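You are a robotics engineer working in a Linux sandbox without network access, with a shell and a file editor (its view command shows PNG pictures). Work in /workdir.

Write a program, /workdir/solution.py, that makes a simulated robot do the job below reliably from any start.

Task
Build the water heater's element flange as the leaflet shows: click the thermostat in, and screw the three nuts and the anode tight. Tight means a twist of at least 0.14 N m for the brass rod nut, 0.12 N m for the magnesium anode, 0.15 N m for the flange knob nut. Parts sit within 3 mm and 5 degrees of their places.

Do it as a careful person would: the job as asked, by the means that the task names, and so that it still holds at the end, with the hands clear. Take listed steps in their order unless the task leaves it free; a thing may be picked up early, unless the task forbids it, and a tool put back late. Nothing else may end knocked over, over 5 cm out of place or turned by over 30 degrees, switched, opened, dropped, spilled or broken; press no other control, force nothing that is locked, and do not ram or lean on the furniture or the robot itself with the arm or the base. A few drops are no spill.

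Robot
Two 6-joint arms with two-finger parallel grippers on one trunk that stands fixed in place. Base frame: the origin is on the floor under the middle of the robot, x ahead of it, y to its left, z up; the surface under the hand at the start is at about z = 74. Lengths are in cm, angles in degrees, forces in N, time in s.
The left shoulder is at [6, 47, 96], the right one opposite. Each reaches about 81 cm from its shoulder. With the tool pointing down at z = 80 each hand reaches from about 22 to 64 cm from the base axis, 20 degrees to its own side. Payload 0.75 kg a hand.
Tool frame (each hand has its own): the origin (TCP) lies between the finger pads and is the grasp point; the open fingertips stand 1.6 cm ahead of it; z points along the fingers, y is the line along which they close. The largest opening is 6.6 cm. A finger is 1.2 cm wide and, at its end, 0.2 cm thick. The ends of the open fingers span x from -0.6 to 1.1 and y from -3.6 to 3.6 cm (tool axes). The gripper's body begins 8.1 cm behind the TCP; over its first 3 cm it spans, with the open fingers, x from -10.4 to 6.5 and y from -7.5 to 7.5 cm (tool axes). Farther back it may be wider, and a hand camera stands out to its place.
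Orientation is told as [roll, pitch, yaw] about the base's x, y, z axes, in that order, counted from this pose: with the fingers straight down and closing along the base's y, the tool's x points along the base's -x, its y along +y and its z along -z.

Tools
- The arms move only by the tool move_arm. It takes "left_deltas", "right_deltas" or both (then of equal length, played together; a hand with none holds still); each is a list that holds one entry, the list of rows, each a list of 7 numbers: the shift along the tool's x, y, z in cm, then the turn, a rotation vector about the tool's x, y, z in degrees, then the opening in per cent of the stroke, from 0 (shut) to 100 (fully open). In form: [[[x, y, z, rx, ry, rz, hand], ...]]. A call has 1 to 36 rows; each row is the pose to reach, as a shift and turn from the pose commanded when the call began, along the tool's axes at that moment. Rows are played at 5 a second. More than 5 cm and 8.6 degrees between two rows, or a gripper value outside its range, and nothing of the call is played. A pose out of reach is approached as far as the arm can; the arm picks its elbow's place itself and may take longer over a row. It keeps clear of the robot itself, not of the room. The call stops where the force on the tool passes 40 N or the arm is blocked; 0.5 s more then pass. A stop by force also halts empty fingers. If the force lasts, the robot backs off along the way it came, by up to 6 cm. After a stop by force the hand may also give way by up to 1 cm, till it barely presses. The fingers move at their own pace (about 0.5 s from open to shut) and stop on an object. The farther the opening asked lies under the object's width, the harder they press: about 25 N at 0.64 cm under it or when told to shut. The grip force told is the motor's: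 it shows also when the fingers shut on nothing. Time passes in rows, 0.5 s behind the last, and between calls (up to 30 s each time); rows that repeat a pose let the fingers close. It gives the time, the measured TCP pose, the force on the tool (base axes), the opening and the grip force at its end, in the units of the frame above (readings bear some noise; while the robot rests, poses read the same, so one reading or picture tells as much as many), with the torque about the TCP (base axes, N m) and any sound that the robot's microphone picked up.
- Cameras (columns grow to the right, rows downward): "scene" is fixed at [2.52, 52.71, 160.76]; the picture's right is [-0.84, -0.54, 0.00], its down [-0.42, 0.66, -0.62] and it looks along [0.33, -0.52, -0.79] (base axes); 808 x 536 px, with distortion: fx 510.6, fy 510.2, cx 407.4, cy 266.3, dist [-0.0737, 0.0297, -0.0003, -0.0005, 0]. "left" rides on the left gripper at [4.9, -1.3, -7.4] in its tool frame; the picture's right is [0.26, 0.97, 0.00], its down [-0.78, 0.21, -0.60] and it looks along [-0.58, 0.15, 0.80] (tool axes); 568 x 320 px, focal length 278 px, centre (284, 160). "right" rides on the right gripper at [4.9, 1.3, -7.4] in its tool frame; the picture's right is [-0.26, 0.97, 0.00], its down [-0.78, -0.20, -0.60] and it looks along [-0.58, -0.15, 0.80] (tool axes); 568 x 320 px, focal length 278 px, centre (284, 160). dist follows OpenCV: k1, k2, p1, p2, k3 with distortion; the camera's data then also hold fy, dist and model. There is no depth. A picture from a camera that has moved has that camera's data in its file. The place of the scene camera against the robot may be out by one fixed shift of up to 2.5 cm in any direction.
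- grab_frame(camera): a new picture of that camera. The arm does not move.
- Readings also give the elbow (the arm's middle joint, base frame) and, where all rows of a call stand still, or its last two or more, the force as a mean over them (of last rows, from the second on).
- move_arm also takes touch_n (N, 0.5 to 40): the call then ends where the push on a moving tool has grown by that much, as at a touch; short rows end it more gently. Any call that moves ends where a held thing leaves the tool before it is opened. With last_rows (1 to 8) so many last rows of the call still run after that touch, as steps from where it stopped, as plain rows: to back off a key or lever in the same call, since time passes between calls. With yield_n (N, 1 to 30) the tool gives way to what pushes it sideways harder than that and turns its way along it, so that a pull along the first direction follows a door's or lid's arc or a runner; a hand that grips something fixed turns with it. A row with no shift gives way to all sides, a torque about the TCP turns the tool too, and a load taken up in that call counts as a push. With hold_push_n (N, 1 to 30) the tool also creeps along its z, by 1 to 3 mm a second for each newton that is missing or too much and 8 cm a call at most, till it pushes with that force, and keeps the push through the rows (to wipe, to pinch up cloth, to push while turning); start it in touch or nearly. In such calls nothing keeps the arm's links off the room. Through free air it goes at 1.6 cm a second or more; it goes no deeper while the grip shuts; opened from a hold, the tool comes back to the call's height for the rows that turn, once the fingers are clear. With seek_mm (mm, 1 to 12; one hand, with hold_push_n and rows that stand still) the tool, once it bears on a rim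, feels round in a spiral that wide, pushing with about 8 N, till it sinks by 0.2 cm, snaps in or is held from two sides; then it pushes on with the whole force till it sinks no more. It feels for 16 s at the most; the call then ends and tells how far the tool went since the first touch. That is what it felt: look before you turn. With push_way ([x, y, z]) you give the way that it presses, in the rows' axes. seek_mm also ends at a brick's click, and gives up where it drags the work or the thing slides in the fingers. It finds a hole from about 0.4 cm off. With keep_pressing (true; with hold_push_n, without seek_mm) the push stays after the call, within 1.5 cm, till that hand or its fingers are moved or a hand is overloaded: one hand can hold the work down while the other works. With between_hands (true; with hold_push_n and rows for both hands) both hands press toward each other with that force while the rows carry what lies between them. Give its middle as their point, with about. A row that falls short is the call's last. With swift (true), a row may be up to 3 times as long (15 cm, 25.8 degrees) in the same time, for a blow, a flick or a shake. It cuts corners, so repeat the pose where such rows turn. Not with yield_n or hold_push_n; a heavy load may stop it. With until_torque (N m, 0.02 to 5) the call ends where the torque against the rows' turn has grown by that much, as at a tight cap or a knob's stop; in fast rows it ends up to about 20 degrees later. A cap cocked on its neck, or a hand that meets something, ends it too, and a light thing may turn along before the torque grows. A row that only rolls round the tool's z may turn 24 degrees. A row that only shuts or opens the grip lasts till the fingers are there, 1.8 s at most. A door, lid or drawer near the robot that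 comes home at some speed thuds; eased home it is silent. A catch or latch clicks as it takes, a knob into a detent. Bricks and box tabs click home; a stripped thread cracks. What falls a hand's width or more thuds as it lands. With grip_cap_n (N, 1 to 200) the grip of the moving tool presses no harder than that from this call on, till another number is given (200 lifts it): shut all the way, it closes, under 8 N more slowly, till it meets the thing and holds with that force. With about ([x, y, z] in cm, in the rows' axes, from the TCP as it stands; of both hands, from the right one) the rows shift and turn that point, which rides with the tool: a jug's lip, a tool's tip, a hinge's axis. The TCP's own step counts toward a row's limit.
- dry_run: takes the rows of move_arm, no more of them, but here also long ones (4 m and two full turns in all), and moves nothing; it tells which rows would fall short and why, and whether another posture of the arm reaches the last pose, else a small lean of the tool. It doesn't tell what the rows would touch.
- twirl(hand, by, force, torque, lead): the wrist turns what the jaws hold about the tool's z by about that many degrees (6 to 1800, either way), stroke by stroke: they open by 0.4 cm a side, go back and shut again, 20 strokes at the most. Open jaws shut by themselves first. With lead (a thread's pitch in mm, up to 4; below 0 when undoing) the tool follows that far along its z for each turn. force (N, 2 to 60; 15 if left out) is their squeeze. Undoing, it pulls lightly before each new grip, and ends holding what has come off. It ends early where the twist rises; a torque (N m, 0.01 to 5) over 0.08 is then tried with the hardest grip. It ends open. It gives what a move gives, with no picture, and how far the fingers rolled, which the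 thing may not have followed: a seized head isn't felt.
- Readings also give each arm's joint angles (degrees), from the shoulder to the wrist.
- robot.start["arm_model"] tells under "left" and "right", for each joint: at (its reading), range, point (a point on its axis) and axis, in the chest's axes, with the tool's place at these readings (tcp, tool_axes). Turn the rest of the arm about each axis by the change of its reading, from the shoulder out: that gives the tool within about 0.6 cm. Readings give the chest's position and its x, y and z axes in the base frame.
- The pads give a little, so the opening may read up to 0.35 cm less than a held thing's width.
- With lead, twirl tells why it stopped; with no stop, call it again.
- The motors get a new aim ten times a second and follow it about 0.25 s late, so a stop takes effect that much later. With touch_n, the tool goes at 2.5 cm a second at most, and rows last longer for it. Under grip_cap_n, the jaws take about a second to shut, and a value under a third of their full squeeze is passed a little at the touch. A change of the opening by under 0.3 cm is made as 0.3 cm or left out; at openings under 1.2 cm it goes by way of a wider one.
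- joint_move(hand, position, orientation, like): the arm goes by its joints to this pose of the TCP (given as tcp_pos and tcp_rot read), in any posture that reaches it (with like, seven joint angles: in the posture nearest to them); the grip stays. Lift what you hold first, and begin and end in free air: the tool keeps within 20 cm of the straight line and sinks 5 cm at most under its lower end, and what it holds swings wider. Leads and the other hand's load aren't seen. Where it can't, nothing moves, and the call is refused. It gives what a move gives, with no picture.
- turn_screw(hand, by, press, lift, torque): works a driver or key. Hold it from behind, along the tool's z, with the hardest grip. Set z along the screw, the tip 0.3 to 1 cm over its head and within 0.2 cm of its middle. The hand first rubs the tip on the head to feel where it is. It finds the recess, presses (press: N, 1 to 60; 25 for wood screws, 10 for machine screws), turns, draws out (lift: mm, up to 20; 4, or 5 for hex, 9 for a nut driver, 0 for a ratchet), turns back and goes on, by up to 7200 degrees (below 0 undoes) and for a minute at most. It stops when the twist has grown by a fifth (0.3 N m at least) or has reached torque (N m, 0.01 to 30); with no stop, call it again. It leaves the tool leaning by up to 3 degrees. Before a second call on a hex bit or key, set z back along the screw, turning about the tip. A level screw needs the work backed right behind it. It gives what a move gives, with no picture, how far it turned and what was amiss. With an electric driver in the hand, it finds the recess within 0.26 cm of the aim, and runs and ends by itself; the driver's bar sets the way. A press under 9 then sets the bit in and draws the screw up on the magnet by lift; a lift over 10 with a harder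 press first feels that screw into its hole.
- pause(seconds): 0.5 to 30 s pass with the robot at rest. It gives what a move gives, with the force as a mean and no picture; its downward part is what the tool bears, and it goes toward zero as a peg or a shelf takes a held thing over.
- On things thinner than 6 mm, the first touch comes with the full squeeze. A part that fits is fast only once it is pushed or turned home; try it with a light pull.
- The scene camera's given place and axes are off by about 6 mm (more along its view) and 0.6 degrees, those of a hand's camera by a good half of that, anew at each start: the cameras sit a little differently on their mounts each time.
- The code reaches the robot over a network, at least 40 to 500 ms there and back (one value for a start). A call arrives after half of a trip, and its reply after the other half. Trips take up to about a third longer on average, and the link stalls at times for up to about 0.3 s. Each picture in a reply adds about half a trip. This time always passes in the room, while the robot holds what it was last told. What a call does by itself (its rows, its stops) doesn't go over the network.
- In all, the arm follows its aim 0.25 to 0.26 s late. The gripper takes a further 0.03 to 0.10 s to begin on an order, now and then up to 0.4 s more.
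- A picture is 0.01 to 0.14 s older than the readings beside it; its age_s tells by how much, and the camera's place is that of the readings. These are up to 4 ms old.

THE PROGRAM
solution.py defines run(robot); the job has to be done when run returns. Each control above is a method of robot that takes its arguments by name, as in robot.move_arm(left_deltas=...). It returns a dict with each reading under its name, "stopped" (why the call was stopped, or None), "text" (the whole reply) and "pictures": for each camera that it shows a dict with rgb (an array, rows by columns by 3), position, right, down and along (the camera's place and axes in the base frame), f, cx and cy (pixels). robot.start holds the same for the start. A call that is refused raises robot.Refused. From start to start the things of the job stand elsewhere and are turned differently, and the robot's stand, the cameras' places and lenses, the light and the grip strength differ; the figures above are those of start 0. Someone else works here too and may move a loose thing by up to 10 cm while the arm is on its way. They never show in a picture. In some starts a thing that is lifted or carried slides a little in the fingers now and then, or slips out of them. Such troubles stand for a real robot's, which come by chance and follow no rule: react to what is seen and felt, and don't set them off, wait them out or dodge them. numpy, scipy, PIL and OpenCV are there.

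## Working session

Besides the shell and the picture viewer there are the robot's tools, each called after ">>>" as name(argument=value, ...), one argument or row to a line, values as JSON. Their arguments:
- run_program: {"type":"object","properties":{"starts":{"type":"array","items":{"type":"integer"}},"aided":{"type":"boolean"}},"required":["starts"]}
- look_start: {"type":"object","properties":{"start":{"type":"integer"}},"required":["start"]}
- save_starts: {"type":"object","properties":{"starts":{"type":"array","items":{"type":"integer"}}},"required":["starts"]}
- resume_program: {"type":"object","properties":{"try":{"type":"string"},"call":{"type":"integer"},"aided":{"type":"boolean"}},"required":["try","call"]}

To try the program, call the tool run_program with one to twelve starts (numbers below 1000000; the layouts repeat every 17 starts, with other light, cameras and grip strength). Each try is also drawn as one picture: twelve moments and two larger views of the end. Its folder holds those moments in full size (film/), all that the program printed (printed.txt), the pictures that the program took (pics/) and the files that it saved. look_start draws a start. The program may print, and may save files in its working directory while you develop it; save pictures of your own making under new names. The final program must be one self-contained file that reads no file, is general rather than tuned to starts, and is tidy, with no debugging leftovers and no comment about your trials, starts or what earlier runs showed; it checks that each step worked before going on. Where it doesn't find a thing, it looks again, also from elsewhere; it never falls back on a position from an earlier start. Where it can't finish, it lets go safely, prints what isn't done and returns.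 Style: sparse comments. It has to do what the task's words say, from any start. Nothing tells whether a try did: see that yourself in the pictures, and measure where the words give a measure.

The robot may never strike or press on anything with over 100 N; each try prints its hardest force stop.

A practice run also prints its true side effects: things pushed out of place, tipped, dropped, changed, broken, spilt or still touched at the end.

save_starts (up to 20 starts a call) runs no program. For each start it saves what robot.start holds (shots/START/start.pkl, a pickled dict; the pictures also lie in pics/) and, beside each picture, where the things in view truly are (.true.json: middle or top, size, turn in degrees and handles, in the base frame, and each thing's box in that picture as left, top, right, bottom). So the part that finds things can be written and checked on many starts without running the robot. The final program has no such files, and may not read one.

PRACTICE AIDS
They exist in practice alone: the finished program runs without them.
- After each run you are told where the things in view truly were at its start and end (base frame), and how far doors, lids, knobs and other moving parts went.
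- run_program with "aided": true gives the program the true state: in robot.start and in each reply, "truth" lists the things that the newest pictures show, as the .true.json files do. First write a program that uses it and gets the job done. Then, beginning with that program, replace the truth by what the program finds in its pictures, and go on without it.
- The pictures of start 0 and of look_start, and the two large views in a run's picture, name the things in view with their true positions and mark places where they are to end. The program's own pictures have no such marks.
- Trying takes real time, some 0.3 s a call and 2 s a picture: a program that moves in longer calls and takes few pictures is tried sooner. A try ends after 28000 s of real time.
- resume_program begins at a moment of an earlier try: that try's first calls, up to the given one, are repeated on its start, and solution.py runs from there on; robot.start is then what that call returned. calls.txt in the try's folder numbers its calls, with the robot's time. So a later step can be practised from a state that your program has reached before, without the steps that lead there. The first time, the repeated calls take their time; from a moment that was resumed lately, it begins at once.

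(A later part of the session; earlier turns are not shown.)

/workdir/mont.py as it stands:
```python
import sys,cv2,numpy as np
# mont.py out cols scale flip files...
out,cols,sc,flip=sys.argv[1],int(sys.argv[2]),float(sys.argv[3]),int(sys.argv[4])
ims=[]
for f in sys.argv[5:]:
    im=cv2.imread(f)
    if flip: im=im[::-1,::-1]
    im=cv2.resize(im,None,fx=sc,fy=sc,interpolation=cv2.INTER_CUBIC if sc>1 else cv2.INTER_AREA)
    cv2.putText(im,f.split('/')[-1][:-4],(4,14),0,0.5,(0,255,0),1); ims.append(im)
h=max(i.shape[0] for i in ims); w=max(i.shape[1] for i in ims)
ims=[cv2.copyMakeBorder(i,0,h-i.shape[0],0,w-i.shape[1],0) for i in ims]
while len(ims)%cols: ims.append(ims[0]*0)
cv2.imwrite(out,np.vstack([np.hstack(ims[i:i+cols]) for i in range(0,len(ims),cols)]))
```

>>> run_program(
  starts=[0,7,5,13,12,15],
  aided=true,
)

```text
start 0: the program ran to its end; ended at 278 s after 124 calls; force stops 0; side effects: none; picture: runs/025_start0/film.png
truly, at the start (base frame, cm): ceramic element block middle [56.4, 29.4, 76.2], turned 129.0 degrees; ceramic element block middle [23.7, 3.9, 76.2], turned -37.0 degrees; ceramic element block middle [28.7, 36.1, 76.2], turned -136.0 degrees; ceramic element block middle [53.0, 20.3, 76.2], turned 147.0 degrees; ceramic element block middle [46.0, 40.2, 76.2], turned 49.0 degrees; sheathed flange middle [45.5, -19.0, 82.7], turned -90.0 degrees; flange gasket middle [32.8, -39.6, 75.5], turned -108.0 degrees; stem thermostat middle [34.5, 36.5, 81.1], turned -90.0 degrees; brass rod nut middle [45.9, 28.6, 75.6], turned 14.0 degrees; flange knob nut middle [24.8, -14.8, 76.1], turned 125.0 degrees; flange knob nut middle [32.5, -25.7, 76.1], turned -97.0 degrees; magnesium anode middle [50.5, -33.5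, 84.2], turned -90.0 degrees; element carrier middle [43.5, 2.5, 83.8], turned -90.0 degrees; heater flange work board middle [40.5, 2.5, 76.7], turned -90.0 degrees
truly, at the end (base frame, cm): ceramic element block middle [56.4, 29.4, 76.2], turned 129.0 degrees; ceramic element block middle [23.7, 3.9, 76.2], turned -37.0 degrees; ceramic element block middle [28.7, 36.1, 76.2], turned -136.0 degrees; ceramic element block middle [53.0, 20.3, 76.2], turned 147.0 degrees; ceramic element block middle [46.0, 40.2, 76.2], turned 49.0 degrees; sheathed flange middle [45.5, -19.0, 82.7], turned -90.0 degrees; flange gasket middle [32.8, -39.6, 75.5], turned -108.0 degrees; stem thermostat middle [34.5, 36.5, 81.1], turned -90.0 degrees; brass rod nut middle [42.6, 4.7, 92.6], turned 153.0 degrees; flange knob nut middle [24.8, -14.8, 76.1], turned 125.0 degrees; flange knob nut middle [32.5, -25.7, 76.1], turned -97.0 degrees; magnesium anode middle [50.5, -33.5, 84.2], turned -90.0 degrees; element carrier middle [42.6, 3.5, 83.8], turned -91.0 degrees; heater flange work board middle [40.5, 2.5, 76.7], turned -90.0 degrees; element flange leaflet middle [74.3, 0.0, 87.3], turned -101.0 degrees
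ign (49.32 0.64) err [ 0.04 -0.    0.04] yaw -169.9/193.0 lean 0.6/1 [ 0.01 -0.12  0.05 -0.47 -0.   -0.03] [ 0.14 -0.01  1.34 -0.57  0.08  0.05]
  95 align (50.84 0.66) err [0.01 0.02 0.03] yaw -170.0/193.0 lean 0.8/1 [ 0.02 -0.11  0.06 -0.21  0.14 -0.04] [ 0.01 -0.19  1.33 -0.74  0.24  0.04]
 102 align (51.45 0.64) err [0.   0.02 0.01] yaw -169.9/193.0 lean 0.2/1 [ 0.05 -0.13  0.01 -0.15 -0.11 -0.01] [ 0.1  -0.08  1.21 -0.21 -0.05  0.07]
 105 plain [ 0.11  0.03 -0.11 -0.63 -0.46  0.2 ] 2.24 F[-9.0, 10.3, 14.6] M[0.2, 0.25, 0.0] []
 105 check (49.92 0.63) err [ 0.02  0.02 -0.01] yaw -169.8/196.0 lean 1.2/0 [-0.08 -0.02  0.1  -0.3  -0.24 -0.01] [ 0.03  0.01 -0.01 -0.93 -0.7   0.19]
strokes left 0 130 40
T [ 0.   1.2 17.3] yaw 106.0 tilt 0
rub 1 side 0.8 L 2.0 3.0s [ 0.06  0.21 -0.37]  T [ 0.   1.2 17.3] yaw 75.0 tilt 0
rub 1 side 0.8 L 2.0 2.9s [ 0.16  0.32 -0.41]  T [ 0.   1.2 17.3] yaw 45.0 tilt 0
rub 4 side 0.8 L 2.0 7.9s [ 0.18  0.45 -0.47]  T [ 0.   1.2 17.2] yaw -105.0 tilt 0
rub 4 side 0.8 L 2.0 7.8s [-0.06  0.43 -0.66]  T [ 0.   1.2 17.2] yaw 122.0 tilt 0
rub 4 side 0.8 L 2.0 7.8s [ 0.04  0.35 -0.1 ]  T [ 0.   1.2 17.1] yaw -2.0 tilt 0
rub 4 side 0.8 L 2.0 7.8s [-0.01  0.39 -0.27]  T [ 0.   1.2 17.1] yaw -136.0 tilt 0
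rub 4 side 0.8 L 2.0 7.8s [ 0.12  0.13 -0.26]  T [ 0.   1.2 17.1] yaw 95.0 tilt 0
twist cap 200 {'until_torque': 0.12} w 2.37 m0 0.04 turned 50 [-0.01  0.2  -0.72] 2.37 F[-1.6, 0.7, 0.0] M[0.01, -0.08, 0.11] []   T [-0.1  1.2 17.1] yaw 45.0 tilt 0
twist cap 200 {'until_torque': 0.12} w 2.3 m0 0.01 turned 51 [-0.52 -0.07 -0.82] 2.3 F[-4.8, 2.3, -0.9] M[-0.1, -0.28, 0.1] []   T [-0.6  1.  17. ] yaw -7.0 tilt 0
twist cap 200 {'until_torque': 0.12} w 2.21 m0 0.04 turned 51 [-0.37 -0.17 -0.75] 2.21 F[-0.4, -2.1, -1.1] M[0.03, -0.08, 0.06] []   T [-0.4  1.3 17. ] yaw -23.0 tilt 0
twist cap 200 {'until_torque': 0.2} w 2.05 m0 0.08 turned 51 [-0.65 -0.05 -0.91] 2.05 F[-6.9, 3.5, -0.2] M[0.05, -0.24, 0.04] []   T [-0.7  1.6 17. ] yaw -66.0 tilt 0
twist cap 200 {'until_torque': 0.3} w 1.98 m0 0.01 turned 51 [-0.94 -0.28 -0.76] 2.02 F[-6.6, 4.2, -0.8] M[-0.06, -0.26, 0.08] []   T [-1.   1.8 17. ] yaw -111.0 tilt 0
twist cap 200 {'until_torque': 0.45} w 1.95 m0 0.02 turned 52 [-1.08 -0.3  -0.78] 1.95 F[-10.6, 7.1, -0.3] M[-0.02, -0.28, 0.06] []   T [-1.1  2.  17. ] yaw -159.0 tilt 0
twist cap 200 {'until_torque': 0.7} w 1.95 m0 -0.06 turned 51 [-0.89 -0.27 -0.8 ] 1.95 F[-9.5, 7.4, -0.2] M[0.05, -0.2, 0.11] []   T [-0.9  2.2 17. ] yaw 153.0 tilt 0

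start 7: the program ran to its end; ended at 256 s after 116 calls; force stops 0; side effects: none; picture: runs/025_start7/film.png
truly, at the start (base frame, cm): ceramic element block middle [29.2, 3.6, 76.2], turned 101.0 degrees; ceramic element block middle [31.5, 27.7, 76.2], turned 137.0 degrees; ceramic element block middle [36.7, 9.6, 76.2], turned 45.0 degrees; ceramic element block middle [47.9, 31.1, 76.2], turned -179.0 degrees; ceramic element block middle [55.6, 31.1, 76.2], turned 75.0 degrees; sheathed flange middle [50.5, -19.0, 82.7], turned -90.0 degrees; flange gasket middle [45.7, -41.7, 75.5], turned 172.0 degrees; stem thermostat middle [39.5, 36.5, 81.1], turned -90.0 degrees; brass rod nut middle [59.5, 24.1, 75.6], turned -16.0 degrees; flange knob nut middle [32.0, -34.1, 76.1], turned -52.0 degrees; flange knob nut middle [59.4, -6.8, 76.1], turned -53.0 degrees; magnesium anode middle [55.5, -33.5, 84.2], turned -90.0 degrees; heater flange work board middle [45.5, 2.5, 76.7], turned -90.0 degrees; element carrier middle [48.5, 2.5, 83.8], turned -90.0 degrees
truly, at the end (base frame, cm): ceramic element block middle [29.2, 3.6, 76.2], turned 100.0 degrees; ceramic element block middle [31.5, 27.7, 76.2], turned 137.0 degrees; ceramic element block middle [47.9, 31.1, 76.2], turned -179.0 degrees; ceramic element block middle [55.6, 31.1, 76.2], turned 75.0 degrees; sheathed flange middle [50.5, -19.0, 82.7], turned -90.0 degrees; flange gasket middle [45.7, -41.7, 75.5], turned 171.0 degrees; stem thermostat middle [39.5, 36.5, 81.1], turned -90.0 degrees; brass rod nut middle [48.2, 3.6, 92.3], turned -20.0 degrees; flange knob nut middle [32.0, -34.1, 76.1], turned -52.0 degrees; flange knob nut middle [59.4, -6.8, 76.1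], turned -53.0 degrees; magnesium anode middle [55.5, -33.5, 84.2], turned -90.0 degrees; element carrier middle [48.1, 2.4, 83.8], turned -92.0 degrees; heater flange work board middle [45.5, 2.5, 76.7], turned -90.0 degrees; element flange leaflet middle [79.2, -2.1, 87.3], turned -86.0 degrees
5  0.15 -0.16  0.05 -0.66  0.09] [ 0.08  0.12  2.44  0.14 -0.82  0.37]
  70 align (44.15 0.58) err [ 0.03 -0.02 -0.09] yaw 80.2/72.0 lean 0.5/1 [ 0.01  0.1  -0.07  0.2  -0.39  0.02] [ 0.03  0.08  1.11  0.47 -0.28  0.25]
  73 plain [ 0.08 -0.15 -0.1  -0.05 -0.88  0.42] 2.23 F[-5.4, 5.1, 12.9] M[0.2, 0.25, -0.01] []
  73 check (42.66 0.58) err [ 0.05 -0.01 -0.12] yaw 80.4/72.0 lean 0.8/0 [-0.03  0.15 -0.02  0.62  0.37 -0.04] [ 0.06 -0.   -0.12  0.57 -0.52  0.38]
strokes left 20 130 40
T [ 0.   1.2 17.3] yaw -18.0 tilt 0
rub 1 side 1.3 L 2.4 3.5s [-0.02  0.09  0.3 ]  T [ 0.   1.2 17.2] yaw -89.0 tilt 0
rub 1 side 1.3 L 2.4 3.6s [-0.04  0.2   0.3 ]  T [ 0.   1.2 17.2] yaw -179.0 tilt 0
rub 4 side 1.3 L 2.4 10.2s [-0.02  0.1   0.3 ]  T [ 0.   1.2 17.1] yaw 178.0 tilt 0
rub 4 side 1.3 L 2.4 10.2s [-0.07  0.13  0.27]  T [ 0.   1.2 17. ] yaw 177.0 tilt 0
rub 4 side 1.3 L 2.4 10.2s [-0.06  0.19  0.28]  T [ 0.   1.2 16.9] yaw 180.0 tilt 0
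rub 4 side 1.3 L 2.4 10.2s [-0.11  0.09  0.25]  T [ 0.   1.2 16.8] yaw 169.0 tilt 0
rub 4 side 1.3 L 2.4 10.2s [-0.01  0.07  0.31]  T [ 0.   1.2 16.7] yaw 167.0 tilt 0
twist cap 200 {'until_torque': 0.12} w 2.37 m0 -0.09 turned 50 [-0.13  0.01  0.35] 2.24 F[-5.0, 3.5, 0.1] M[-0.1, -0.14, 0.06] []   T [ 0.   1.2 16.7] yaw 131.0 tilt 0
twist cap 200 {'until_torque': 0.12} w 2.24 m0 -0.1 turned 50 [-0.11 -0.06  0.3 ] 2.24 F[-2.4, 0.9, -0.2] M[-0.01, -0.14, 0.09] []   T [ 0.   1.2 16.7] yaw 87.0 tilt 0
twist cap 200 {'until_torque': 0.12} w 2.25 m0 -0.08 turned 50 [-0.11 -0.08  0.37] 2.24 F[-2.3, 1.0, 0.0] M[-0.08, -0.15, 0.06] []   T [ 0.   1.2 16.7] yaw 42.0 tilt 0
twist cap 200 {'until_torque': 0.2} w 2.23 m0 -0.06 turned 50 [-0.04 -0.26  0.49] 2.23 F[-2.2, 0.2, -0.2] M[-0.01, -0.21, 0.18] []   T [ 0.   1.2 16.7] yaw -2.0 tilt 0
twist cap 200 {'until_torque': 0.3} w 2.28 m0 -0.02 turned 24 [-0.09 -0.01 -0.01] 2.25 F[-1.4, 1.4, 0.1] M[-0.14, -0.08, -0.08] []  : stopped in row 15 (left hand): the torque grew by the amount asked; the commanded pose is now the measured one T [ 0.   1.2 16.7] yaw -18.0 tilt 0
twist cap 200 {'until_torque': 0.45} w 2.39 m0 -0.17 turned 50 [-0.09 -0.1   0.07] 2.38 F[-2.4, 3.2, 0.7] M[0.11, 0.03, 0.06] []   T [ 0.   1.2 16.7] yaw -18.0 tilt 0
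twist cap 200 {'until_torque': 0.7} w 2.37 m0 0.07 turned 48 [-0.59 -0.98  1.16] 0.0 F[1.1, -1.5, 0.4] M[0.04, -0.05, 0.0] []  : stopped in row 25 (left hand): the held thing left the tool; the commanded pose is now the measured one T [-0.3  1.1 16.7] yaw -20.0 tilt 0

start 5: the program ran to its end; ended at 125 s after 77 calls; force stops 1, the hardest at 40 N; side effects: flange plate is still touched; flange plate does not stay where it was left; picture: runs/025_start5/film.png
truly, at the start (base frame, cm): ceramic element block middle [52.1, 34.6, 76.2], turned 19.0 degrees; ceramic element block middle [45.8, 41.8, 76.2], turned 0.0 degrees; ceramic element block middle [60.9, 4.1, 76.2], turned -123.0 degrees; ceramic element block middle [39.2, 28.5, 76.2], turned -170.0 degrees; ceramic element block middle [29.8, 10.2, 76.2], turned -119.0 degrees; sheathed flange middle [50.5, -19.0, 82.7], turned -90.0 degrees; flange gasket middle [40.5, -38.5, 75.5], turned -105.0 degrees; stem thermostat middle [39.5, 36.5, 81.1], turned -90.0 degrees; brass rod nut middle [35.4, 44.7, 75.6], turned 58.0 degrees; flange knob nut middle [34.9, 3.4, 76.1], turned 153.0 degrees; flange knob nut middle [29.9, -4.7, 76.1], turned -99.0 degrees; magnesium anode middle [55.5, -33.5, 84.2], turned -90.0 degrees; heater flange work board middle [45.5, 2.5, 76.7], turned -90.0 degrees; element carrier middle [48.5, 2.5, 83.8], turned -90.0 degrees
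truly, at the end (base frame, cm): ceramic element block middle [52.1, 34.6, 76.2], turned 19.0 degrees; ceramic element block middle [45.8, 41.8, 76.2], turned 0.0 degrees; ceramic element block middle [60.9, 4.1, 76.2], turned -123.0 degrees; ceramic element block middle [39.2, 28.5, 76.2], turned -170.0 degrees; ceramic element block middle [29.8, 10.2, 76.2], turned -119.0 degrees; sheathed flange middle [49.1, 3.5, 97.1], turned -92.0 degrees; flange gasket middle [40.5, -38.5, 75.5], turned -105.0 degrees; stem thermostat middle [45.1, 0.5, 82.2], turned -90.0 degrees; brass rod nut middle [35.4, 44.7, 75.6], turned 58.0 degrees; flange knob nut middle [34.9, 3.4, 76.1], turned 153.0 degrees; flange knob nut middle [29.9, -4.7, 76.1], turned -99.0 degrees; magnesium anode middle [55.5, -33.5, 84.2], turned -90.0 degrees; element carrier middle [48.5, 2.5, 83.8], turned -90.0 degrees; heater flange work board middle [45.5, 2.5, 76.7], turned -90.0 degrees; element flange leaflet middle [79.3, -5.5, 87.3], turned -94.0 degrees
1.17]
  69 align (165.38 0.92) err [ 0.11  0.05 -0.08] yaw 0.3/0.0 lean 1.1/1 [-0.04  0.    0.05 -0.05  0.27 -0.13] [-0.09 -0.07  1.17  0.71  0.89  0.3 ]
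  75 align (163.79 0.90) err [ 0.08 -0.01 -0.06] yaw 0.5/0.0 lean 0.5/0 [-0.06  0.    0.06 -0.01  0.4   0.21] [ 0.04  0.07  1.29 -0.21  0.4   0.46]
  77 plain [ 0.07 -0.03 -0.07 -0.18 -0.13  0.34] 2.5 F[-7.0, 7.9, 12.9] M[0.19, 0.2, 0.13] []
  77 check (129.81 0.91) err [ 0.02 -0.01 -0.14] yaw 0.4/-1.0 lean 0.9/1 [-0.05  0.01  0.08  0.07 -0.8   0.03] [ 0.02 -0.02  0.01 -0.11 -0.93  0.37]
  79 click [ 0.12 -0.05 -0.09 -0.05 -1.45  0.44] 
  83 plan flange 0.86 right 70 52 70.00
  88 pre (72.61 0.73) err [-0.09 -0.15  0.09] yaw 0.0/0.0 lean 0.5/0
  91 arrive [-0.03  0.06 -0.1   0.07 -0.04  0.16]
  92 shut 5.23 [ 0.01 -0.   -0.12 -0.    0.05  0.04]
  94 held (59.79 0.49) err [-0.29 -0.58  0.4 ] yaw 0.6/-3.0 lean 2.9/4
 111 over (117.30 0.29) err [-0.07 -0.3   0.33] yaw 1.0/-3.0 lean 2.6/3 [ 0.18  0.16  0.09 -0.63 -0.36  0.72] [-0.02 -0.45 15.14 -2.58  0.42  1.02]
 117 align (309.89 0.73) err [0.04 0.01 0.09] yaw -4.3/-4.0 lean 2.7/3 [ 0.39  0.96 -0.14  4.12 -2.13 -4.35] [ 0.27  0.95 14.7   2.53 -0.87 -4.27]
 123 align (137.33 0.34) err [0.29 0.08 1.31] yaw 0.4/-3.0 lean 1.3/3 [-0.04 -0.09 -0.15 -1.01  0.31  1.73] [-0.05  0.11 19.91 -1.27  0.33  0.37]
Traceback (most recent call last):
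  File "solution.py", line 1271, in run
    try: main(robot)
         ~~~~^^^^^^^
  File "solution.py", line 1362, in main
    click_thermostat(cell,kind(cell,'thermostat')[0]); do_flange(cell,True); do_gasket(cell)
                                                       ~~~~~~~~~^^^^^^^^^^^
  File "solution.py", line 1332, in do_flange
    thread_on(cell,plan,18,8,(0,0,3),28)
    ~~~~~~~~~^^^^^^^^^^^^^^^^^^^^^^^^^^^
  File "solution.py", line 1106, in thread_on
    arm.slide(*np.outer(np.linspace(0.3, 2.2, 6), -UP))
    ~~~~~~~~~^^^^^^^^^^^^^^^^^^^^^^^^^^^^^^^^^^^^^^^^^^
  File "solution.py", line 262, in slide
    self.send([self.command.shifted(self.stand.R.T @ d) for d in offsets + offsets[-1:] * rest], options)
    ~~~~~~~~~^^^^^^^^^^^^^^^^^^^^^^^^^^^^^^^^^^^^^^^^^^^^^^^^^^^^^^^^^^^^^^^^^^^^^^^^^^^^^^^^^^^^^^^^^^^^
  File "solution.py", line 244, in send
    raise Trouble(f"the {self.side} arm stopped: {reply['stopped']}")
<run_path>.Trouble: the right arm stopped: stopped in row 5 (right hand): the force on the tool passed its limit at 40 N (the readings are from after the stop); the commanded pose is now the measured one

start 13: the program ran to its end; ended at 462 s after 220 calls; force stops 0; side effects: none; picture: runs/025_start13/film.png
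truly, at the start (base frame, cm): ceramic element block middle [23.8, 1.6, 76.2], turned -117.0 degrees; ceramic element block middle [37.9, 27.2, 76.2], turned -18.0 degrees; ceramic element block middle [32.4, 5.3, 76.2], turned -14.0 degrees; ceramic element block middle [47.3, 21.6, 76.2], turned -106.0 degrees; ceramic element block middle [22.8, 26.0, 76.2], turned -34.0 degrees; sheathed flange middle [49.1, -19.2, 82.7], turned 8.0 degrees; flange gasket middle [37.5, -41.6, 75.5], turned 158.0 degrees; stem thermostat middle [34.5, 36.5, 81.1], turned -90.0 degrees; brass rod nut middle [38.4, 39.8, 75.6], turned 82.0 degrees; flange knob nut middle [36.2, 18.3, 76.1], turned -121.0 degrees; flange knob nut middle [49.1, -38.2, 76.1], turned -68.0 degrees; magnesium anode middle [50.5, -33.5, 84.2], turned -90.0 degrees; element carrier middle [43.5, 2.5, 83.8], turned -90.0 degrees; heater flange work board middle [40.5, 2.5, 76.7], turned -90.0 degrees
truly, at the end (base frame, cm): ceramic element block middle [23.8, 1.6, 76.2], turned -117.0 degrees; ceramic element block middle [37.9, 27.2, 76.2], turned -18.0 degrees; ceramic element block middle [32.4, 5.3, 76.2], turned -14.0 degrees; ceramic element block middle [47.3, 21.6, 76.2], turned -106.0 degrees; ceramic element block middle [22.8, 26.0, 76.2], turned -34.0 degrees; sheathed flange middle [43.7, 2.5, 86.3], turned -90.0 degrees; flange gasket middle [37.5, -41.6, 75.5], turned 158.0 degrees; stem thermostat middle [34.5, 36.5, 81.1], turned -90.0 degrees; brass rod nut middle [38.4, 39.8, 75.6], turned 82.0 degrees; flange knob nut middle [36.2, 18.3, 76.1], turned -121.0 degrees; flange knob nut middle [43.7, -4.5, 80.0], turned 123.0 degrees; magnesium anode middle [50.5, -33.5, 84.2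], turned -90.0 degrees; element carrier middle [43.6, 2.5, 83.8], turned -90.0 degrees; heater flange work board middle [40.5, 2.5, 76.7], turned -90.0 degrees; element flange leaflet middle [73.7, -5.3, 87.3], turned -82.0 degrees
 0.78  0.86  0.54 -0.7   0.11 -2.75]
 270 over (69.92 0.66) err [-0.02  0.02  0.03] yaw -19.7/-22.0 lean 1.9/4 [ 0.05  0.06  0.02  0.08 -0.01 -0.09] [-0.65 -0.2   0.64 -0.86  1.69  0.33]
 277 align (71.01 0.68) err [ 0.02 -0.05  0.02] yaw -20.0/-23.0 lean 0.6/2 [ 0.06  0.04  0.02  0.01  0.12 -0.1 ] [ 0.21  0.14  1.42 -0.25  0.58  0.04]
 282 align (69.07 0.65) err [ 0.01 -0.03 -0.04] yaw -19.8/-23.0 lean 0.5/2 [ 0.08  0.09 -0.02  0.02 -0.03 -0.1 ] [ 0.1   0.06  1.26 -0.28  0.44  0.16]
 285 plain [ 0.06  0.08 -0.23  0.1   0.42  0.09] 2.28 F[-8.9, -9.8, 13.7] M[-0.33, 0.17, 0.06] []
 285 check (77.55 0.78) err [ 0.05  0.02 -0.05] yaw -20.0/-32.0 lean 1.4/0 [-0.   -0.03  0.08  1.25 -0.72 -0.05] [ 0.06  0.05 -0.15  1.35 -0.29  0.04]
strokes right 140 120 34
T [ 0.  -7.   4.7] yaw -121.0 tilt 0
rub 1 side 0.8 L 2.0 3.1s [0.2  0.24 0.34]  T [ 0.  -7.   4.7] yaw 161.0 tilt 0
rub 1 side 0.8 L 2.0 3.0s [0.19 0.14 0.38]  T [ 0.  -7.   4.6] yaw 88.0 tilt 0
rub 4 side 0.8 L 2.0 7.9s [0.26 0.2  0.36]  T [ 0.  -7.   4.5] yaw 74.0 tilt 0
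rub 4 side 0.8 L 2.0 7.8s [0.24 0.07 0.38]  T [ 0.  -7.   4.4] yaw 73.0 tilt 0
rub 4 side 0.8 L 2.0 7.9s [0.21 0.1  0.34]  T [ 0.  -7.   4.2] yaw 64.0 tilt 0
rub 4 side 0.8 L 2.0 7.8s [0.21 0.16 0.4 ]  T [ 0.  -7.   4.1] yaw 66.0 tilt 0
rub 4 side 0.8 L 2.0 7.9s [0.18 0.08 0.32]  T [ 0. -7.  4.] yaw 81.0 tilt 0
twist cap 200 {'until_torque': 0.12} w 2.28 m0 -0.13 turned 50 [0.11 0.07 0.27] 2.28 F[6.2, 4.4, -1.2] M[-0.12, 0.31, 0.04] []   T [ 0.1 -7.   4. ] yaw 31.0 tilt 0
twist cap 200 {'until_torque': 0.12} w 2.34 m0 0.07 turned 50 [0.16 0.15 0.39] 2.31 F[5.8, 6.3, -2.5] M[-0.02, -0.01, 0.06] []   T [ 0.1 -7.   4. ] yaw -15.0 tilt 0
twist cap 200 {'until_torque': 0.12} w 2.31 m0 0.03 turned 50 [0.26 0.2  0.33] 2.28 F[8.6, 7.9, -3.7] M[0.04, 0.01, 0.04] []   T [ 0.1 -7.   3.9] yaw -61.0 tilt 0
twist cap 200 {'until_torque': 0.2} w 2.34 m0 0.04 turned 50 [0.24 0.21 0.35] 2.28 F[8.0, 7.7, -4.6] M[0.06, 0.01, -0.02] []   T [ 0.1 -7.   3.9] yaw -105.0 tilt 0
twist cap 200 {'until_torque': 0.3} w 2.34 m0 -0.11 turned 50 [0.22 0.11 0.37] 2.31 F[6.1, 5.4, -1.4] M[-0.09, 0.17, 0.02] []   T [ 0.2 -7.   3.9] yaw -152.0 tilt 0
twist cap 200 {'until_torque': 0.45} w 2.38 m0 -0.04 turned 50 [0.25 0.15 0.37] 2.34 F[6.3, 5.1, -1.7] M[-0.01, 0.19, 0.05] []   T [ 0.2 -7.   3.9] yaw 159.0 tilt 0
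twist cap 200 {'until_torque': 0.7} w 2.41 m0 -0.1 turned 50 [0.2  0.1  0.32] 2.28 F[5.8, 5.8, -1.9] M[-0.05, 0.12, 0.21] []   T [ 0.2 -7.   3.9] yaw 123.0 tilt 0

start 12: the program ran to its end; ended at 72 s after 38 calls; force stops 1, the hardest at 40 N; side effects: flange plate is still touched; picture: runs/025_start12/film.png
truly, at the start (base frame, cm): ceramic element block middle [37.9, 25.6, 76.2], turned 10.0 degrees; ceramic element block middle [47.1, 23.4, 76.2], turned -109.0 degrees; ceramic element block middle [43.5, 45.2, 76.2], turned 148.0 degrees; ceramic element block middle [31.4, 0.9, 76.2], turned 89.0 degrees; ceramic element block middle [57.0, 27.5, 76.2], turned 149.0 degrees; sheathed flange middle [50.5, -19.0, 82.7], turned -90.0 degrees; flange gasket middle [31.5, -29.0, 75.5], turned -174.0 degrees; stem thermostat middle [39.5, 36.5, 81.1], turned -90.0 degrees; brass rod nut middle [32.6, 35.5, 75.6], turned 18.0 degrees; flange knob nut middle [36.3, -40.6, 76.1], turned -87.0 degrees; flange knob nut middle [55.1, -41.6, 76.1], turned 125.0 degrees; magnesium anode middle [55.5, -33.5, 84.2], turned -90.0 degrees; element carrier middle [48.5, 2.5, 83.8], turned -90.0 degrees; heater flange work board middle [45.5, 2.5, 76.7], turned -90.0 degrees
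truly, at the end (base frame, cm): ceramic element block middle [37.9, 25.6, 76.2], turned 10.0 degrees; ceramic element block middle [47.1, 23.4, 76.2], turned -109.0 degrees; ceramic element block middle [43.5, 45.2, 76.2], turned 148.0 degrees; ceramic element block middle [31.4, 0.9, 76.2], turned 89.0 degrees; ceramic element block middle [57.0, 27.5, 76.2], turned 149.0 degrees; sheathed flange middle [49.1, 3.0, 94.3], turned -92.0 degrees; flange gasket middle [31.5, -29.0, 75.5], turned -175.0 degrees; stem thermostat middle [39.5, 36.5, 81.1], turned -90.0 degrees; brass rod nut middle [32.6, 35.5, 75.6], turned 18.0 degrees; flange knob nut middle [55.1, -41.6, 76.1], turned 124.0 degrees; magnesium anode middle [55.5, -33.5, 84.2], turned -90.0 degrees; element carrier middle [48.5, 2.5, 83.8], turned -90.0 degrees; heater flange work board middle [45.5, 2.5, 76.7], turned -90.0 degrees; element flange leaflet middle [80.4, 1.6, 87.3], turned -87.0 degrees
layout 12 47.3
  47 plan flange 0.88 right 70 52 70.00
  51 pre (65.81 0.61) err [-0.06  0.02  0.07] yaw 0.0/0.0 lean 0.4/0
  55 arrive [ 0.07  0.14 -0.04  0.06 -0.14 -0.15]
  56 shut 5.20 [ 0.02  0.15 -0.08  0.04 -0.21 -0.03]
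  58 held (67.95 0.51) err [-0.27 -0.32  0.21] yaw 0.5/-1.0 lean 3.3/3
  67 over (300.30 0.67) err [-0.    0.01  0.12] yaw -2.3/-3.0 lean 2.8/3 [ 0.72  0.96 -0.03  3.9  -2.99 -2.05] [ 0.24  0.5  15.13  2.14 -1.74 -2.29]
ution.py", line 1332, in do_flange
    thread_on(cell,plan,18,8,(0,0,3),28)
    ~~~~~~~~~^^^^^^^^^^^^^^^^^^^^^^^^^^^
  File "solution.py", line 1105, in thread_on
    line_up(cell, plan, above)
    ~~~~~~~^^^^^^^^^^^^^^^^^^^
  File "solution.py", line 1093, in line_up
    arm.settle(above @ part.local.inv, 0.7 * tolerance, part.local.p, tries=2)
    ~~~~~~~~~~^^^^^^^^^^^^^^^^^^^^^^^^^^^^^^^^^^^^^^^^^^^^^^^^^^^^^^^^^^^^^^^^
  File "solution.py", line 287, in settle
    self.slide(top, top, mend + 1.4 * UP, mend + 0.6 * UP, mend + 0.2 * UP, mend)
    ~~~~~~~~~~^^^^^^^^^^^^^^^^^^^^^^^^^^^^^^^^^^^^^^^^^^^^^^^^^^^^^^^^^^^^^^^^^^^
  File "solution.py", line 262, in slide
    self.send([self.command.shifted(self.stand.R.T @ d) for d in offsets + offsets[-1:] * rest], options)
    ~~~~~~~~~^^^^^^^^^^^^^^^^^^^^^^^^^^^^^^^^^^^^^^^^^^^^^^^^^^^^^^^^^^^^^^^^^^^^^^^^^^^^^^^^^^^^^^^^^^^^
  File "solution.py", line 244, in send
    raise Trouble(f"the {self.side} arm stopped: {reply['stopped']}")
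<run_path>.Trouble: the right arm stopped: stopped in row 7 (right hand): the force on the tool passed its limit at 40 N (the readings are from after the stop); the commanded pose is now the measured one

start 15: the program ran to its end; ended at 95 s after 49 calls; force stops 1, the hardest at 40 N; side effects: flange plate is still touched; picture: runs/025_start15/film.png
truly, at the start (base frame, cm): ceramic element block middle [31.7, 13.2, 76.2], turned -147.0 degrees; ceramic element block middle [60.9, -1.5, 76.2], turned 123.0 degrees; ceramic element block middle [54.9, 36.9, 76.2], turned 138.0 degrees; ceramic element block middle [61.9, 20.5, 76.2], turned 81.0 degrees; ceramic element block middle [49.3, 26.9, 76.2], turned 82.0 degrees; sheathed flange middle [50.5, -19.0, 82.7], turned -90.0 degrees; flange gasket middle [37.9, -38.0, 75.5], turned 148.0 degrees; stem thermostat middle [39.5, 36.5, 81.1], turned -90.0 degrees; brass rod nut middle [39.7, 0.1, 75.6], turned -4.0 degrees; flange knob nut middle [32.3, 1.1, 76.1], turned -95.0 degrees; flange knob nut middle [28.0, -23.8, 76.1], turned 157.0 degrees; magnesium anode middle [55.5, -33.5, 84.2], turned -90.0 degrees; element carrier middle [48.5, 2.5, 83.8], turned -90.0 degrees; heater flange work board middle [45.5, 2.5, 76.7], turned -90.0 degrees; element flange leaflet middle [78.6, -5.8, 87.3], turned -96.0 degrees
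truly, at the end (base frame, cm): ceramic element block middle [31.7, 13.2, 76.2], turned -147.0 degrees; ceramic element block middle [60.9, -1.5, 76.2], turned 123.0 degrees; ceramic element block middle [54.9, 36.9, 76.2], turned 138.0 degrees; ceramic element block middle [61.9, 20.5, 76.2], turned 81.0 degrees; ceramic element block middle [49.3, 26.9, 76.2], turned 82.0 degrees; sheathed flange middle [48.5, 3.0, 94.5], turned -91.0 degrees; flange gasket middle [37.9, -38.0, 75.5], turned 148.0 degrees; stem thermostat middle [39.5, 36.5, 81.1], turned -90.0 degrees; flange knob nut middle [28.0, -23.8, 76.1], turned 157.0 degrees; magnesium anode middle [55.5, -33.5, 84.2], turned -90.0 degrees; element carrier middle [48.5, 2.5, 83.8], turned -90.0 degrees; heater flange work board middle [45.5, 2.5, 76.7], turned -90.0 degrees; element flange leaflet middle [78.6, -5.8, 87.3], turned -96.0 degrees
layout 15 51.7
  51 plan flange 0.88 right 70 52 70.00
  56 pre (50.80 0.53) err [-0.06  0.04 -0.01] yaw 0.0/0.0 lean 0.1/0
  60 arrive [-0.01 -0.07 -0.11 -0.02  0.08  0.33]
  61 shut 5.24 [-0.03 -0.09 -0.16 -0.02  0.15  0.2 ]
  63 held (52.10 0.40) err [-0.25 -0.44  0.32] yaw 0.5/-2.0 lean 2.6/4
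  73 over (117.77 0.28) err [-0.25 -0.11  0.18] yaw -1.0/-3.0 lean 2.7/6 [-0.04  0.46 -0.02  0.11  0.67 -1.24] [-0.43 -0.04 15.09 -1.74  2.04 -0.95]
  79 align (149.87 0.35) err [-0.2   0.06  0.18] yaw -1.1/-2.0 lean 1.2/6 [ 0.05  0.63  0.15  2.72 -0.66 -1.36] [ 0.02  0.7  14.88  0.99  0.61 -1.1 ]
  87 align (192.64 0.44) err [-0.13  0.09  0.08] yaw -0.6/-1.0 lean 4.3/5 [ 0.56  0.59 -0.06  3.21 -3.2  -0.75] [ 0.6   0.59 15.51  2.95 -3.12 -0.57]
ution.py", line 1332, in do_flange
    thread_on(cell,plan,18,8,(0,0,3),28)
    ~~~~~~~~~^^^^^^^^^^^^^^^^^^^^^^^^^^^
  File "solution.py", line 1105, in thread_on
    line_up(cell, plan, above)
    ~~~~~~~^^^^^^^^^^^^^^^^^^^
  File "solution.py", line 1093, in line_up
    arm.settle(above @ part.local.inv, 0.7 * tolerance, part.local.p, tries=2)
    ~~~~~~~~~~^^^^^^^^^^^^^^^^^^^^^^^^^^^^^^^^^^^^^^^^^^^^^^^^^^^^^^^^^^^^^^^^
  File "solution.py", line 287, in settle
    self.slide(top, top, mend + 1.4 * UP, mend + 0.6 * UP, mend + 0.2 * UP, mend)
    ~~~~~~~~~~^^^^^^^^^^^^^^^^^^^^^^^^^^^^^^^^^^^^^^^^^^^^^^^^^^^^^^^^^^^^^^^^^^^
  File "solution.py", line 262, in slide
    self.send([self.command.shifted(self.stand.R.T @ d) for d in offsets + offsets[-1:] * rest], options)
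    ~~~~~~~~~^^^^^^^^^^^^^^^^^^^^^^^^^^^^^^^^^^^^^^^^^^^^^^^^^^^^^^^^^^^^^^^^^^^^^^^^^^^^^^^^^^^^^^^^^^^^
  File "solution.py", line 244, in send
    raise Trouble(f"the {self.side} arm stopped: {reply['stopped']}")
<run_path>.Trouble: the right arm stopped: stopped in row 5 (right hand): the force on the tool passed its limit at 40 N (the readings are from after the stop); the commanded pose is now the measured one
```

```bash
cd /workdir; for s in 13 5; do echo == $s; cut -c1-250 runs/025_start$s/printed.txt | grep -v '^rub\|^twist\|^ *File\|^    ' | head -60; done
```

```text
== 13
layout 13 60.5
  60 plan flange 0.89 right 30 52 30.00
  66 pre (59.80 0.61) err [ 0.04 -0.04  0.04] yaw 98.0/98.0 lean 0.2/0
  70 arrive [-0.06  0.06 -0.15 -0.21 -0.    0.13]
  71 shut 5.31 [-0.08  0.08 -0.14  0.21  0.12 -0.01]
  73 held (101.35 0.80) err [-0.11 -0.06 -0.08] yaw 97.9/98.0 lean 2.6/2
  83 over (94.27 0.24) err [-0.75 -0.76  0.46] yaw -1.2/-15.0 lean 1.6/12 [ 0.37  0.16  0.15 -0.04 -0.11 -0.38] [ 0.15 -0.35 15.56 -0.7   1.45 -1.24]
  90 align (97.08 0.24) err [-0.4  -0.49  0.52] yaw 0.3/-14.0 lean 0.8/11 [ 0.29  0.37  0.03  1.19 -0.39  0.25] [ 0.23  0.49 15.02  0.61  0.49  0.29]
  97 align (95.64 0.24) err [-0.33 -0.44  0.56] yaw -0.1/-15.0 lean 0.4/10 [ 0.33  0.13  0.06  0.2  -1.19 -0.11] [ 0.42  0.05 15.16 -0.09 -0.38 -0.1 ]
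 102 align (129.35 0.30) err [-0.07 -0.27  0.61] yaw 0.7/-15.0 lean 3.7/10 [ 0.66  0.52  0.04  2.42 -2.97  0.78] [ 0.66  0.48 15.03  1.84 -3.19  0.71]
 105 plain [ 0.51  0.19 12.53  1.58 -3.09  0.65] 5.15 F[3.1, 6.1, -5.1] M[-0.07, 0.24, -0.1] []
 105 check (182.01 0.41) err [ 0.04 -0.18  0.71] yaw -1.0/-15.0 lean 7.9/9 [ 0.79  0.43  0.16  2.17 -3.85 -1.64] [ 1.29  0.61 12.69  3.69 -6.98 -0.99]
 111 over (173.00 0.41) err [ 0.17 -0.08  0.67] yaw -2.5/-14.0 lean 0.7/1 [ 0.2   0.03 -0.15  0.36 -1.16 -2.47] [-0.25  0.17  3.37  0.39 -0.53 -2.51]
 115 align (194.96 0.46) err [ 0.12 -0.06  0.65] yaw -2.3/-12.0 lean 0.4/0 [ 0.01  0.06  0.   -0.08  0.24 -2.37] [-0.02  0.09  2.55 -0.32  0.31 -2.32]
 122 align (202.84 0.48) err [ 0.06 -0.09  0.71] yaw -1.8/-9.0 lean 0.8/0 [-0.14  0.01  0.08 -0.2   0.72 -2.02] [-0.34  0.07  2.61 -0.29  0.74 -1.77]
 129 align (199.60 0.48) err [ 0.02 -0.01  0.62] yaw -2.6/-7.0 lean 0.3/0 [-0.06  0.07 -0.07  0.16  0.38 -2.72] [-0.12 -0.    2.52  0.08  0.34 -2.58]
 132 check (202.01 0.50) err [ 0.08 -0.01  0.31] yaw -4.0/-8.0 lean 1.7/2 [-0.59 -0.35 -0.22 -1.75  2.71 -1.2 ] [-0.04  0.12  2.21  0.19  1.66 -4.02]
 149 seek the right tool went since the first touch: [-0.4, -0.28, -0.02]
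 149 check (292.57 0.73) err [ 0.   -0.03 -0.08] yaw -3.4/-5.0 lean 0.6/0 [ 0.66  0.48 -0.42  1.83 -2.57 -1.78] [ 0.08 -0.2   1.82  0.19 -0.56 -3.37]
 152 lower [ 0.67  0.32  1.7   2.4  -0.32 -2.37] 5.15 F[-1.2, -0.6, 16.8] M[0.12, 0.44, 0.04] []
 154 lower [-0.2  -0.47  1.76 -0.06  0.89 -1.66]
 157 lower [-0.28 -0.57  1.77 -0.32  1.05 -1.52]
 159 lower [-0.3  -0.59  1.77 -0.39  1.12 -1.52]
 163 plan knob 0.89 right 100 42 80.00
 174 pre (56.68 0.77) err [-0.22  0.07  0.01] yaw 22.0/22.0 lean 0.0/0
 178 arrive [-0.12  0.02 -0.12  0.12  0.28  0.04]
 179 shut 2.41 [ 0.05  0.06 -0.17  0.09 -0.2   0.11]
 181 held (52.62 0.66) err [-0.21  0.14  0.08] yaw 22.4/22.0 lean 1.3/1
 194 over (70.16 0.64) err [ 0.03 -0.05  0.05] yaw -19.9/-20.0 lean 0.9/0 [ 0.02 -0.08 -0.03  0.64 -0.29 -0.  ] [ 0.04 -0.03  2.75  0.68 -0.54  0.09]
 201 align (71.96 0.63) err [-0.03 -0.08  0.02] yaw -19.6/-20.0 lean 0.1/1 [ 0.04  0.07  0.01  0.23  0.08 -0.08] [0.17 0.13 1.42 0.13 0.   0.37]
 206 align (68.35 0.61) err [-0.07 -0.05 -0.03] yaw -19.7/-20.0 lean 0.4/1 [ 0.04  0.06 -0.02  0.12  0.34 -0.08] [0.02 0.05 1.17 0.08 0.35 0.33]
 209 plain [ 0.46  0.47  0.88  1.66 -0.48 -0.26] 2.41 F[-5.0, -7.2, 18.5] M[-0.08, 0.2, 0.14] []
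 226 seek [ 0.5   0.59  0.9   0.85 -0.47 -0.8 ] the right tool went since the first touch: [0.06, 0.16, 0.01]
 226 check (63.74 0.62) err [ 0.05 -0.06  0.  ] yaw -20.8/-22.0 lean 0.8/1 [ 0.06  0.06  0.   -0.24 -0.08 -0.02] [ 0.56  0.65  0.9   0.6  -0.55 -0.82]
 228 over (72.82 0.67) err [ 0.05 -0.05  0.05] yaw -18.8/-20.0 lean 1.6/3 [ 0.04  0.03  0.01  0.26 -0.32 -0.02] [-0.38 -0.77  0.95 -1.16  1.15  1.15]
 236 align (65.10 0.61) err [-0.03 -0.   -0.  ] yaw -19.7/-21.0 lean 0.8/2 [-0.01  0.08  0.01  0.14  0.59 -0.07] [-0.14 -0.01  1.2  -0.24  0.79  0.28]
 242 align (67.36 0.64) err [ 0.01 -0.02 -0.04] yaw -19.8/-21.0 lean 0.6/2 [ 0.08  0.07 -0.01  0.11  0.14 -0.04] [-0.2  -0.03  1.06 -0.3   0.57  0.23]
 247 align (75.82 0.72) err [-0.03 -0.06 -0.06] yaw -19.8/-21.0 lean 0.2/1 [ 0.06  0.04 -0.03 -0.05 -0.19 -0.04] [ 0.17  0.23  1.44 -0.19 -0.03  0.19]
 250 plain [ 0.52  0.62  0.88  1.24 -0.73 -0.41] 2.38 F[-5.5, -4.9, 16.8] M[-0.1, 0.22, 0.16] []
 267 seek [ 0.73  0.79  0.52  0.36 -0.86 -2.7 ] the right tool went since the first touch: [0.21, 0.24, -0.35]
 267 check (65.20 0.66) err [-0.02 -0.02  0.04] yaw -22.7/-25.0 lean 0.7/3 [ 0.05  0.07  0.02 -1.03  1.   -0.05] [ 0.78  0.86  0.54 -0.7   0.11 -2.75]
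 270 over (69.92 0.66) err [-0.02  0.02  0.03] yaw -19.7/-22.0 lean 1.9/4 [ 0.05  0.06  0.02  0.08 -0.01 -0.09] [-0.65 -0.2   0.64 -0.86  1.69  0.33]
 277 align (71.01 0.68) err [ 0.02 -0.05  0.02] yaw -20.0/-23.0 lean 0.6/2 [ 0.06  0.04  0.02  0.01  0.12 -0.1 ] [ 0.21  0.14  1.42 -0.25  0.58  0.04]
 282 align (69.07 0.65) err [ 0.01 -0.03 -0.04] yaw -19.8/-23.0 lean 0.5/2 [ 0.08  0.09 -0.02  0.02 -0.03 -0.1 ] [ 0.1   0.06  1.26 -0.28  0.44  0.16]
 285 plain [ 0.06  0.08 -0.23  0.1   0.42  0.09] 2.28 F[-8.9, -9.8, 13.7] M[-0.33, 0.17, 0.06] []
 285 check (77.55 0.78) err [ 0.05  0.02 -0.05] yaw -20.0/-32.0 lean 1.4/0 [-0.   -0.03  0.08  1.25 -0.72 -0.05] [ 0.06  0.05 -0.15  1.35 -0.29  0.04]
strokes right 140 120 34
T [ 0.  -7.   4.7] yaw -121.0 tilt 0
== 5
layout 5 40.9
  40 plan thermostat 0.56 left 0 36 0.00
  46 pre (139.43 0.89) err [0.02 0.07 0.01] yaw 0.1/0.0 lean 0.1/0
  50 arrive [ 0.13  0.08  0.03  0.16 -0.21  0.28]
  51 shut 2.50 [ 0.19  0.04  0.04 -0.07 -0.2   0.1 ]
  53 held (137.57 0.89) err [ 0.06 -0.01 -0.04] yaw 0.0/0.0 lean 0.9/1
  63 over (164.68 0.94) err [ 0.    0.05 -0.1 ] yaw 1.2/0.0 lean 0.6/1 [-0.03  0.07 -0.08  0.23  0.12  1.05] [-0.14  0.2   2.15  0.42  0.37  1.17]
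  69 align (165.38 0.92) err [ 0.11  0.05 -0.08] yaw 0.3/0.0 lean 1.1/1 [-0.04  0.    0.05 -0.05  0.27 -0.13] [-0.09 -0.07  1.17  0.71  0.89  0.3 ]
  75 align (163.79 0.90) err [ 0.08 -0.01 -0.06] yaw 0.5/0.0 lean 0.5/0 [-0.06  0.    0.06 -0.01  0.4   0.21] [ 0.04  0.07  1.29 -0.21  0.4   0.46]
  77 plain [ 0.07 -0.03 -0.07 -0.18 -0.13  0.34] 2.5 F[-7.0, 7.9, 12.9] M[0.19, 0.2, 0.13] []
  77 check (129.81 0.91) err [ 0.02 -0.01 -0.14] yaw 0.4/-1.0 lean 0.9/1 [-0.05  0.01  0.08  0.07 -0.8   0.03] [ 0.02 -0.02  0.01 -0.11 -0.93  0.37]
  79 click [ 0.12 -0.05 -0.09 -0.05 -1.45  0.44] 
  83 plan flange 0.86 right 70 52 70.00
  88 pre (72.61 0.73) err [-0.09 -0.15  0.09] yaw 0.0/0.0 lean 0.5/0
  91 arrive [-0.03  0.06 -0.1   0.07 -0.04  0.16]
  92 shut 5.23 [ 0.01 -0.   -0.12 -0.    0.05  0.04]
  94 held (59.79 0.49) err [-0.29 -0.58  0.4 ] yaw 0.6/-3.0 lean 2.9/4
 111 over (117.30 0.29) err [-0.07 -0.3   0.33] yaw 1.0/-3.0 lean 2.6/3 [ 0.18  0.16  0.09 -0.63 -0.36  0.72] [-0.02 -0.45 15.14 -2.58  0.42  1.02]
 117 align (309.89 0.73) err [0.04 0.01 0.09] yaw -4.3/-4.0 lean 2.7/3 [ 0.39  0.96 -0.14  4.12 -2.13 -4.35] [ 0.27  0.95 14.7   2.53 -0.87 -4.27]
 123 align (137.33 0.34) err [0.29 0.08 1.31] yaw 0.4/-3.0 lean 1.3/3 [-0.04 -0.09 -0.15 -1.01  0.31  1.73] [-0.05  0.11 19.91 -1.27  0.33  0.37]
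Traceback (most recent call last):
<run_path>.Trouble: the right arm stopped: stopped in row 5 (right hand): the force on the tool passed its limit at 40 N (the readings are from after the stop); the commanded pose is now the measured one
```

```bash
cd /workdir; ls runs/025_start13/*.jpg | head -20; python mont.py tmp/a.png 3 0.55 0 runs/025_start13/o00{0,1,2,3,4,5}*.jpg runs/025_start5/o01{0,1,2,3,4,5}*.jpg
```

```text
runs/025_start13/o000_pre.jpg
runs/025_start13/o001_held.jpg
runs/025_start13/o002_over.jpg
runs/025_start13/o003_over.jpg
runs/025_start13/o004_align.jpg
runs/025_start13/o005_align.jpg
runs/025_start13/o006_align.jpg
runs/025_start13/o007_align.jpg
runs/025_start13/o008_align.jpg
runs/025_start13/o009_align.jpg
runs/025_start13/o010_check.jpg
runs/025_start13/o011_check.jpg
runs/025_start13/o012_over.jpg
runs/025_start13/o013_over.jpg
runs/025_start13/o014_align.jpg
runs/025_start13/o015_align.jpg
runs/025_start13/o016_align.jpg
runs/025_start13/o017_align.jpg
runs/025_start13/o018_align.jpg
runs/025_start13/o019_align.jpg
```

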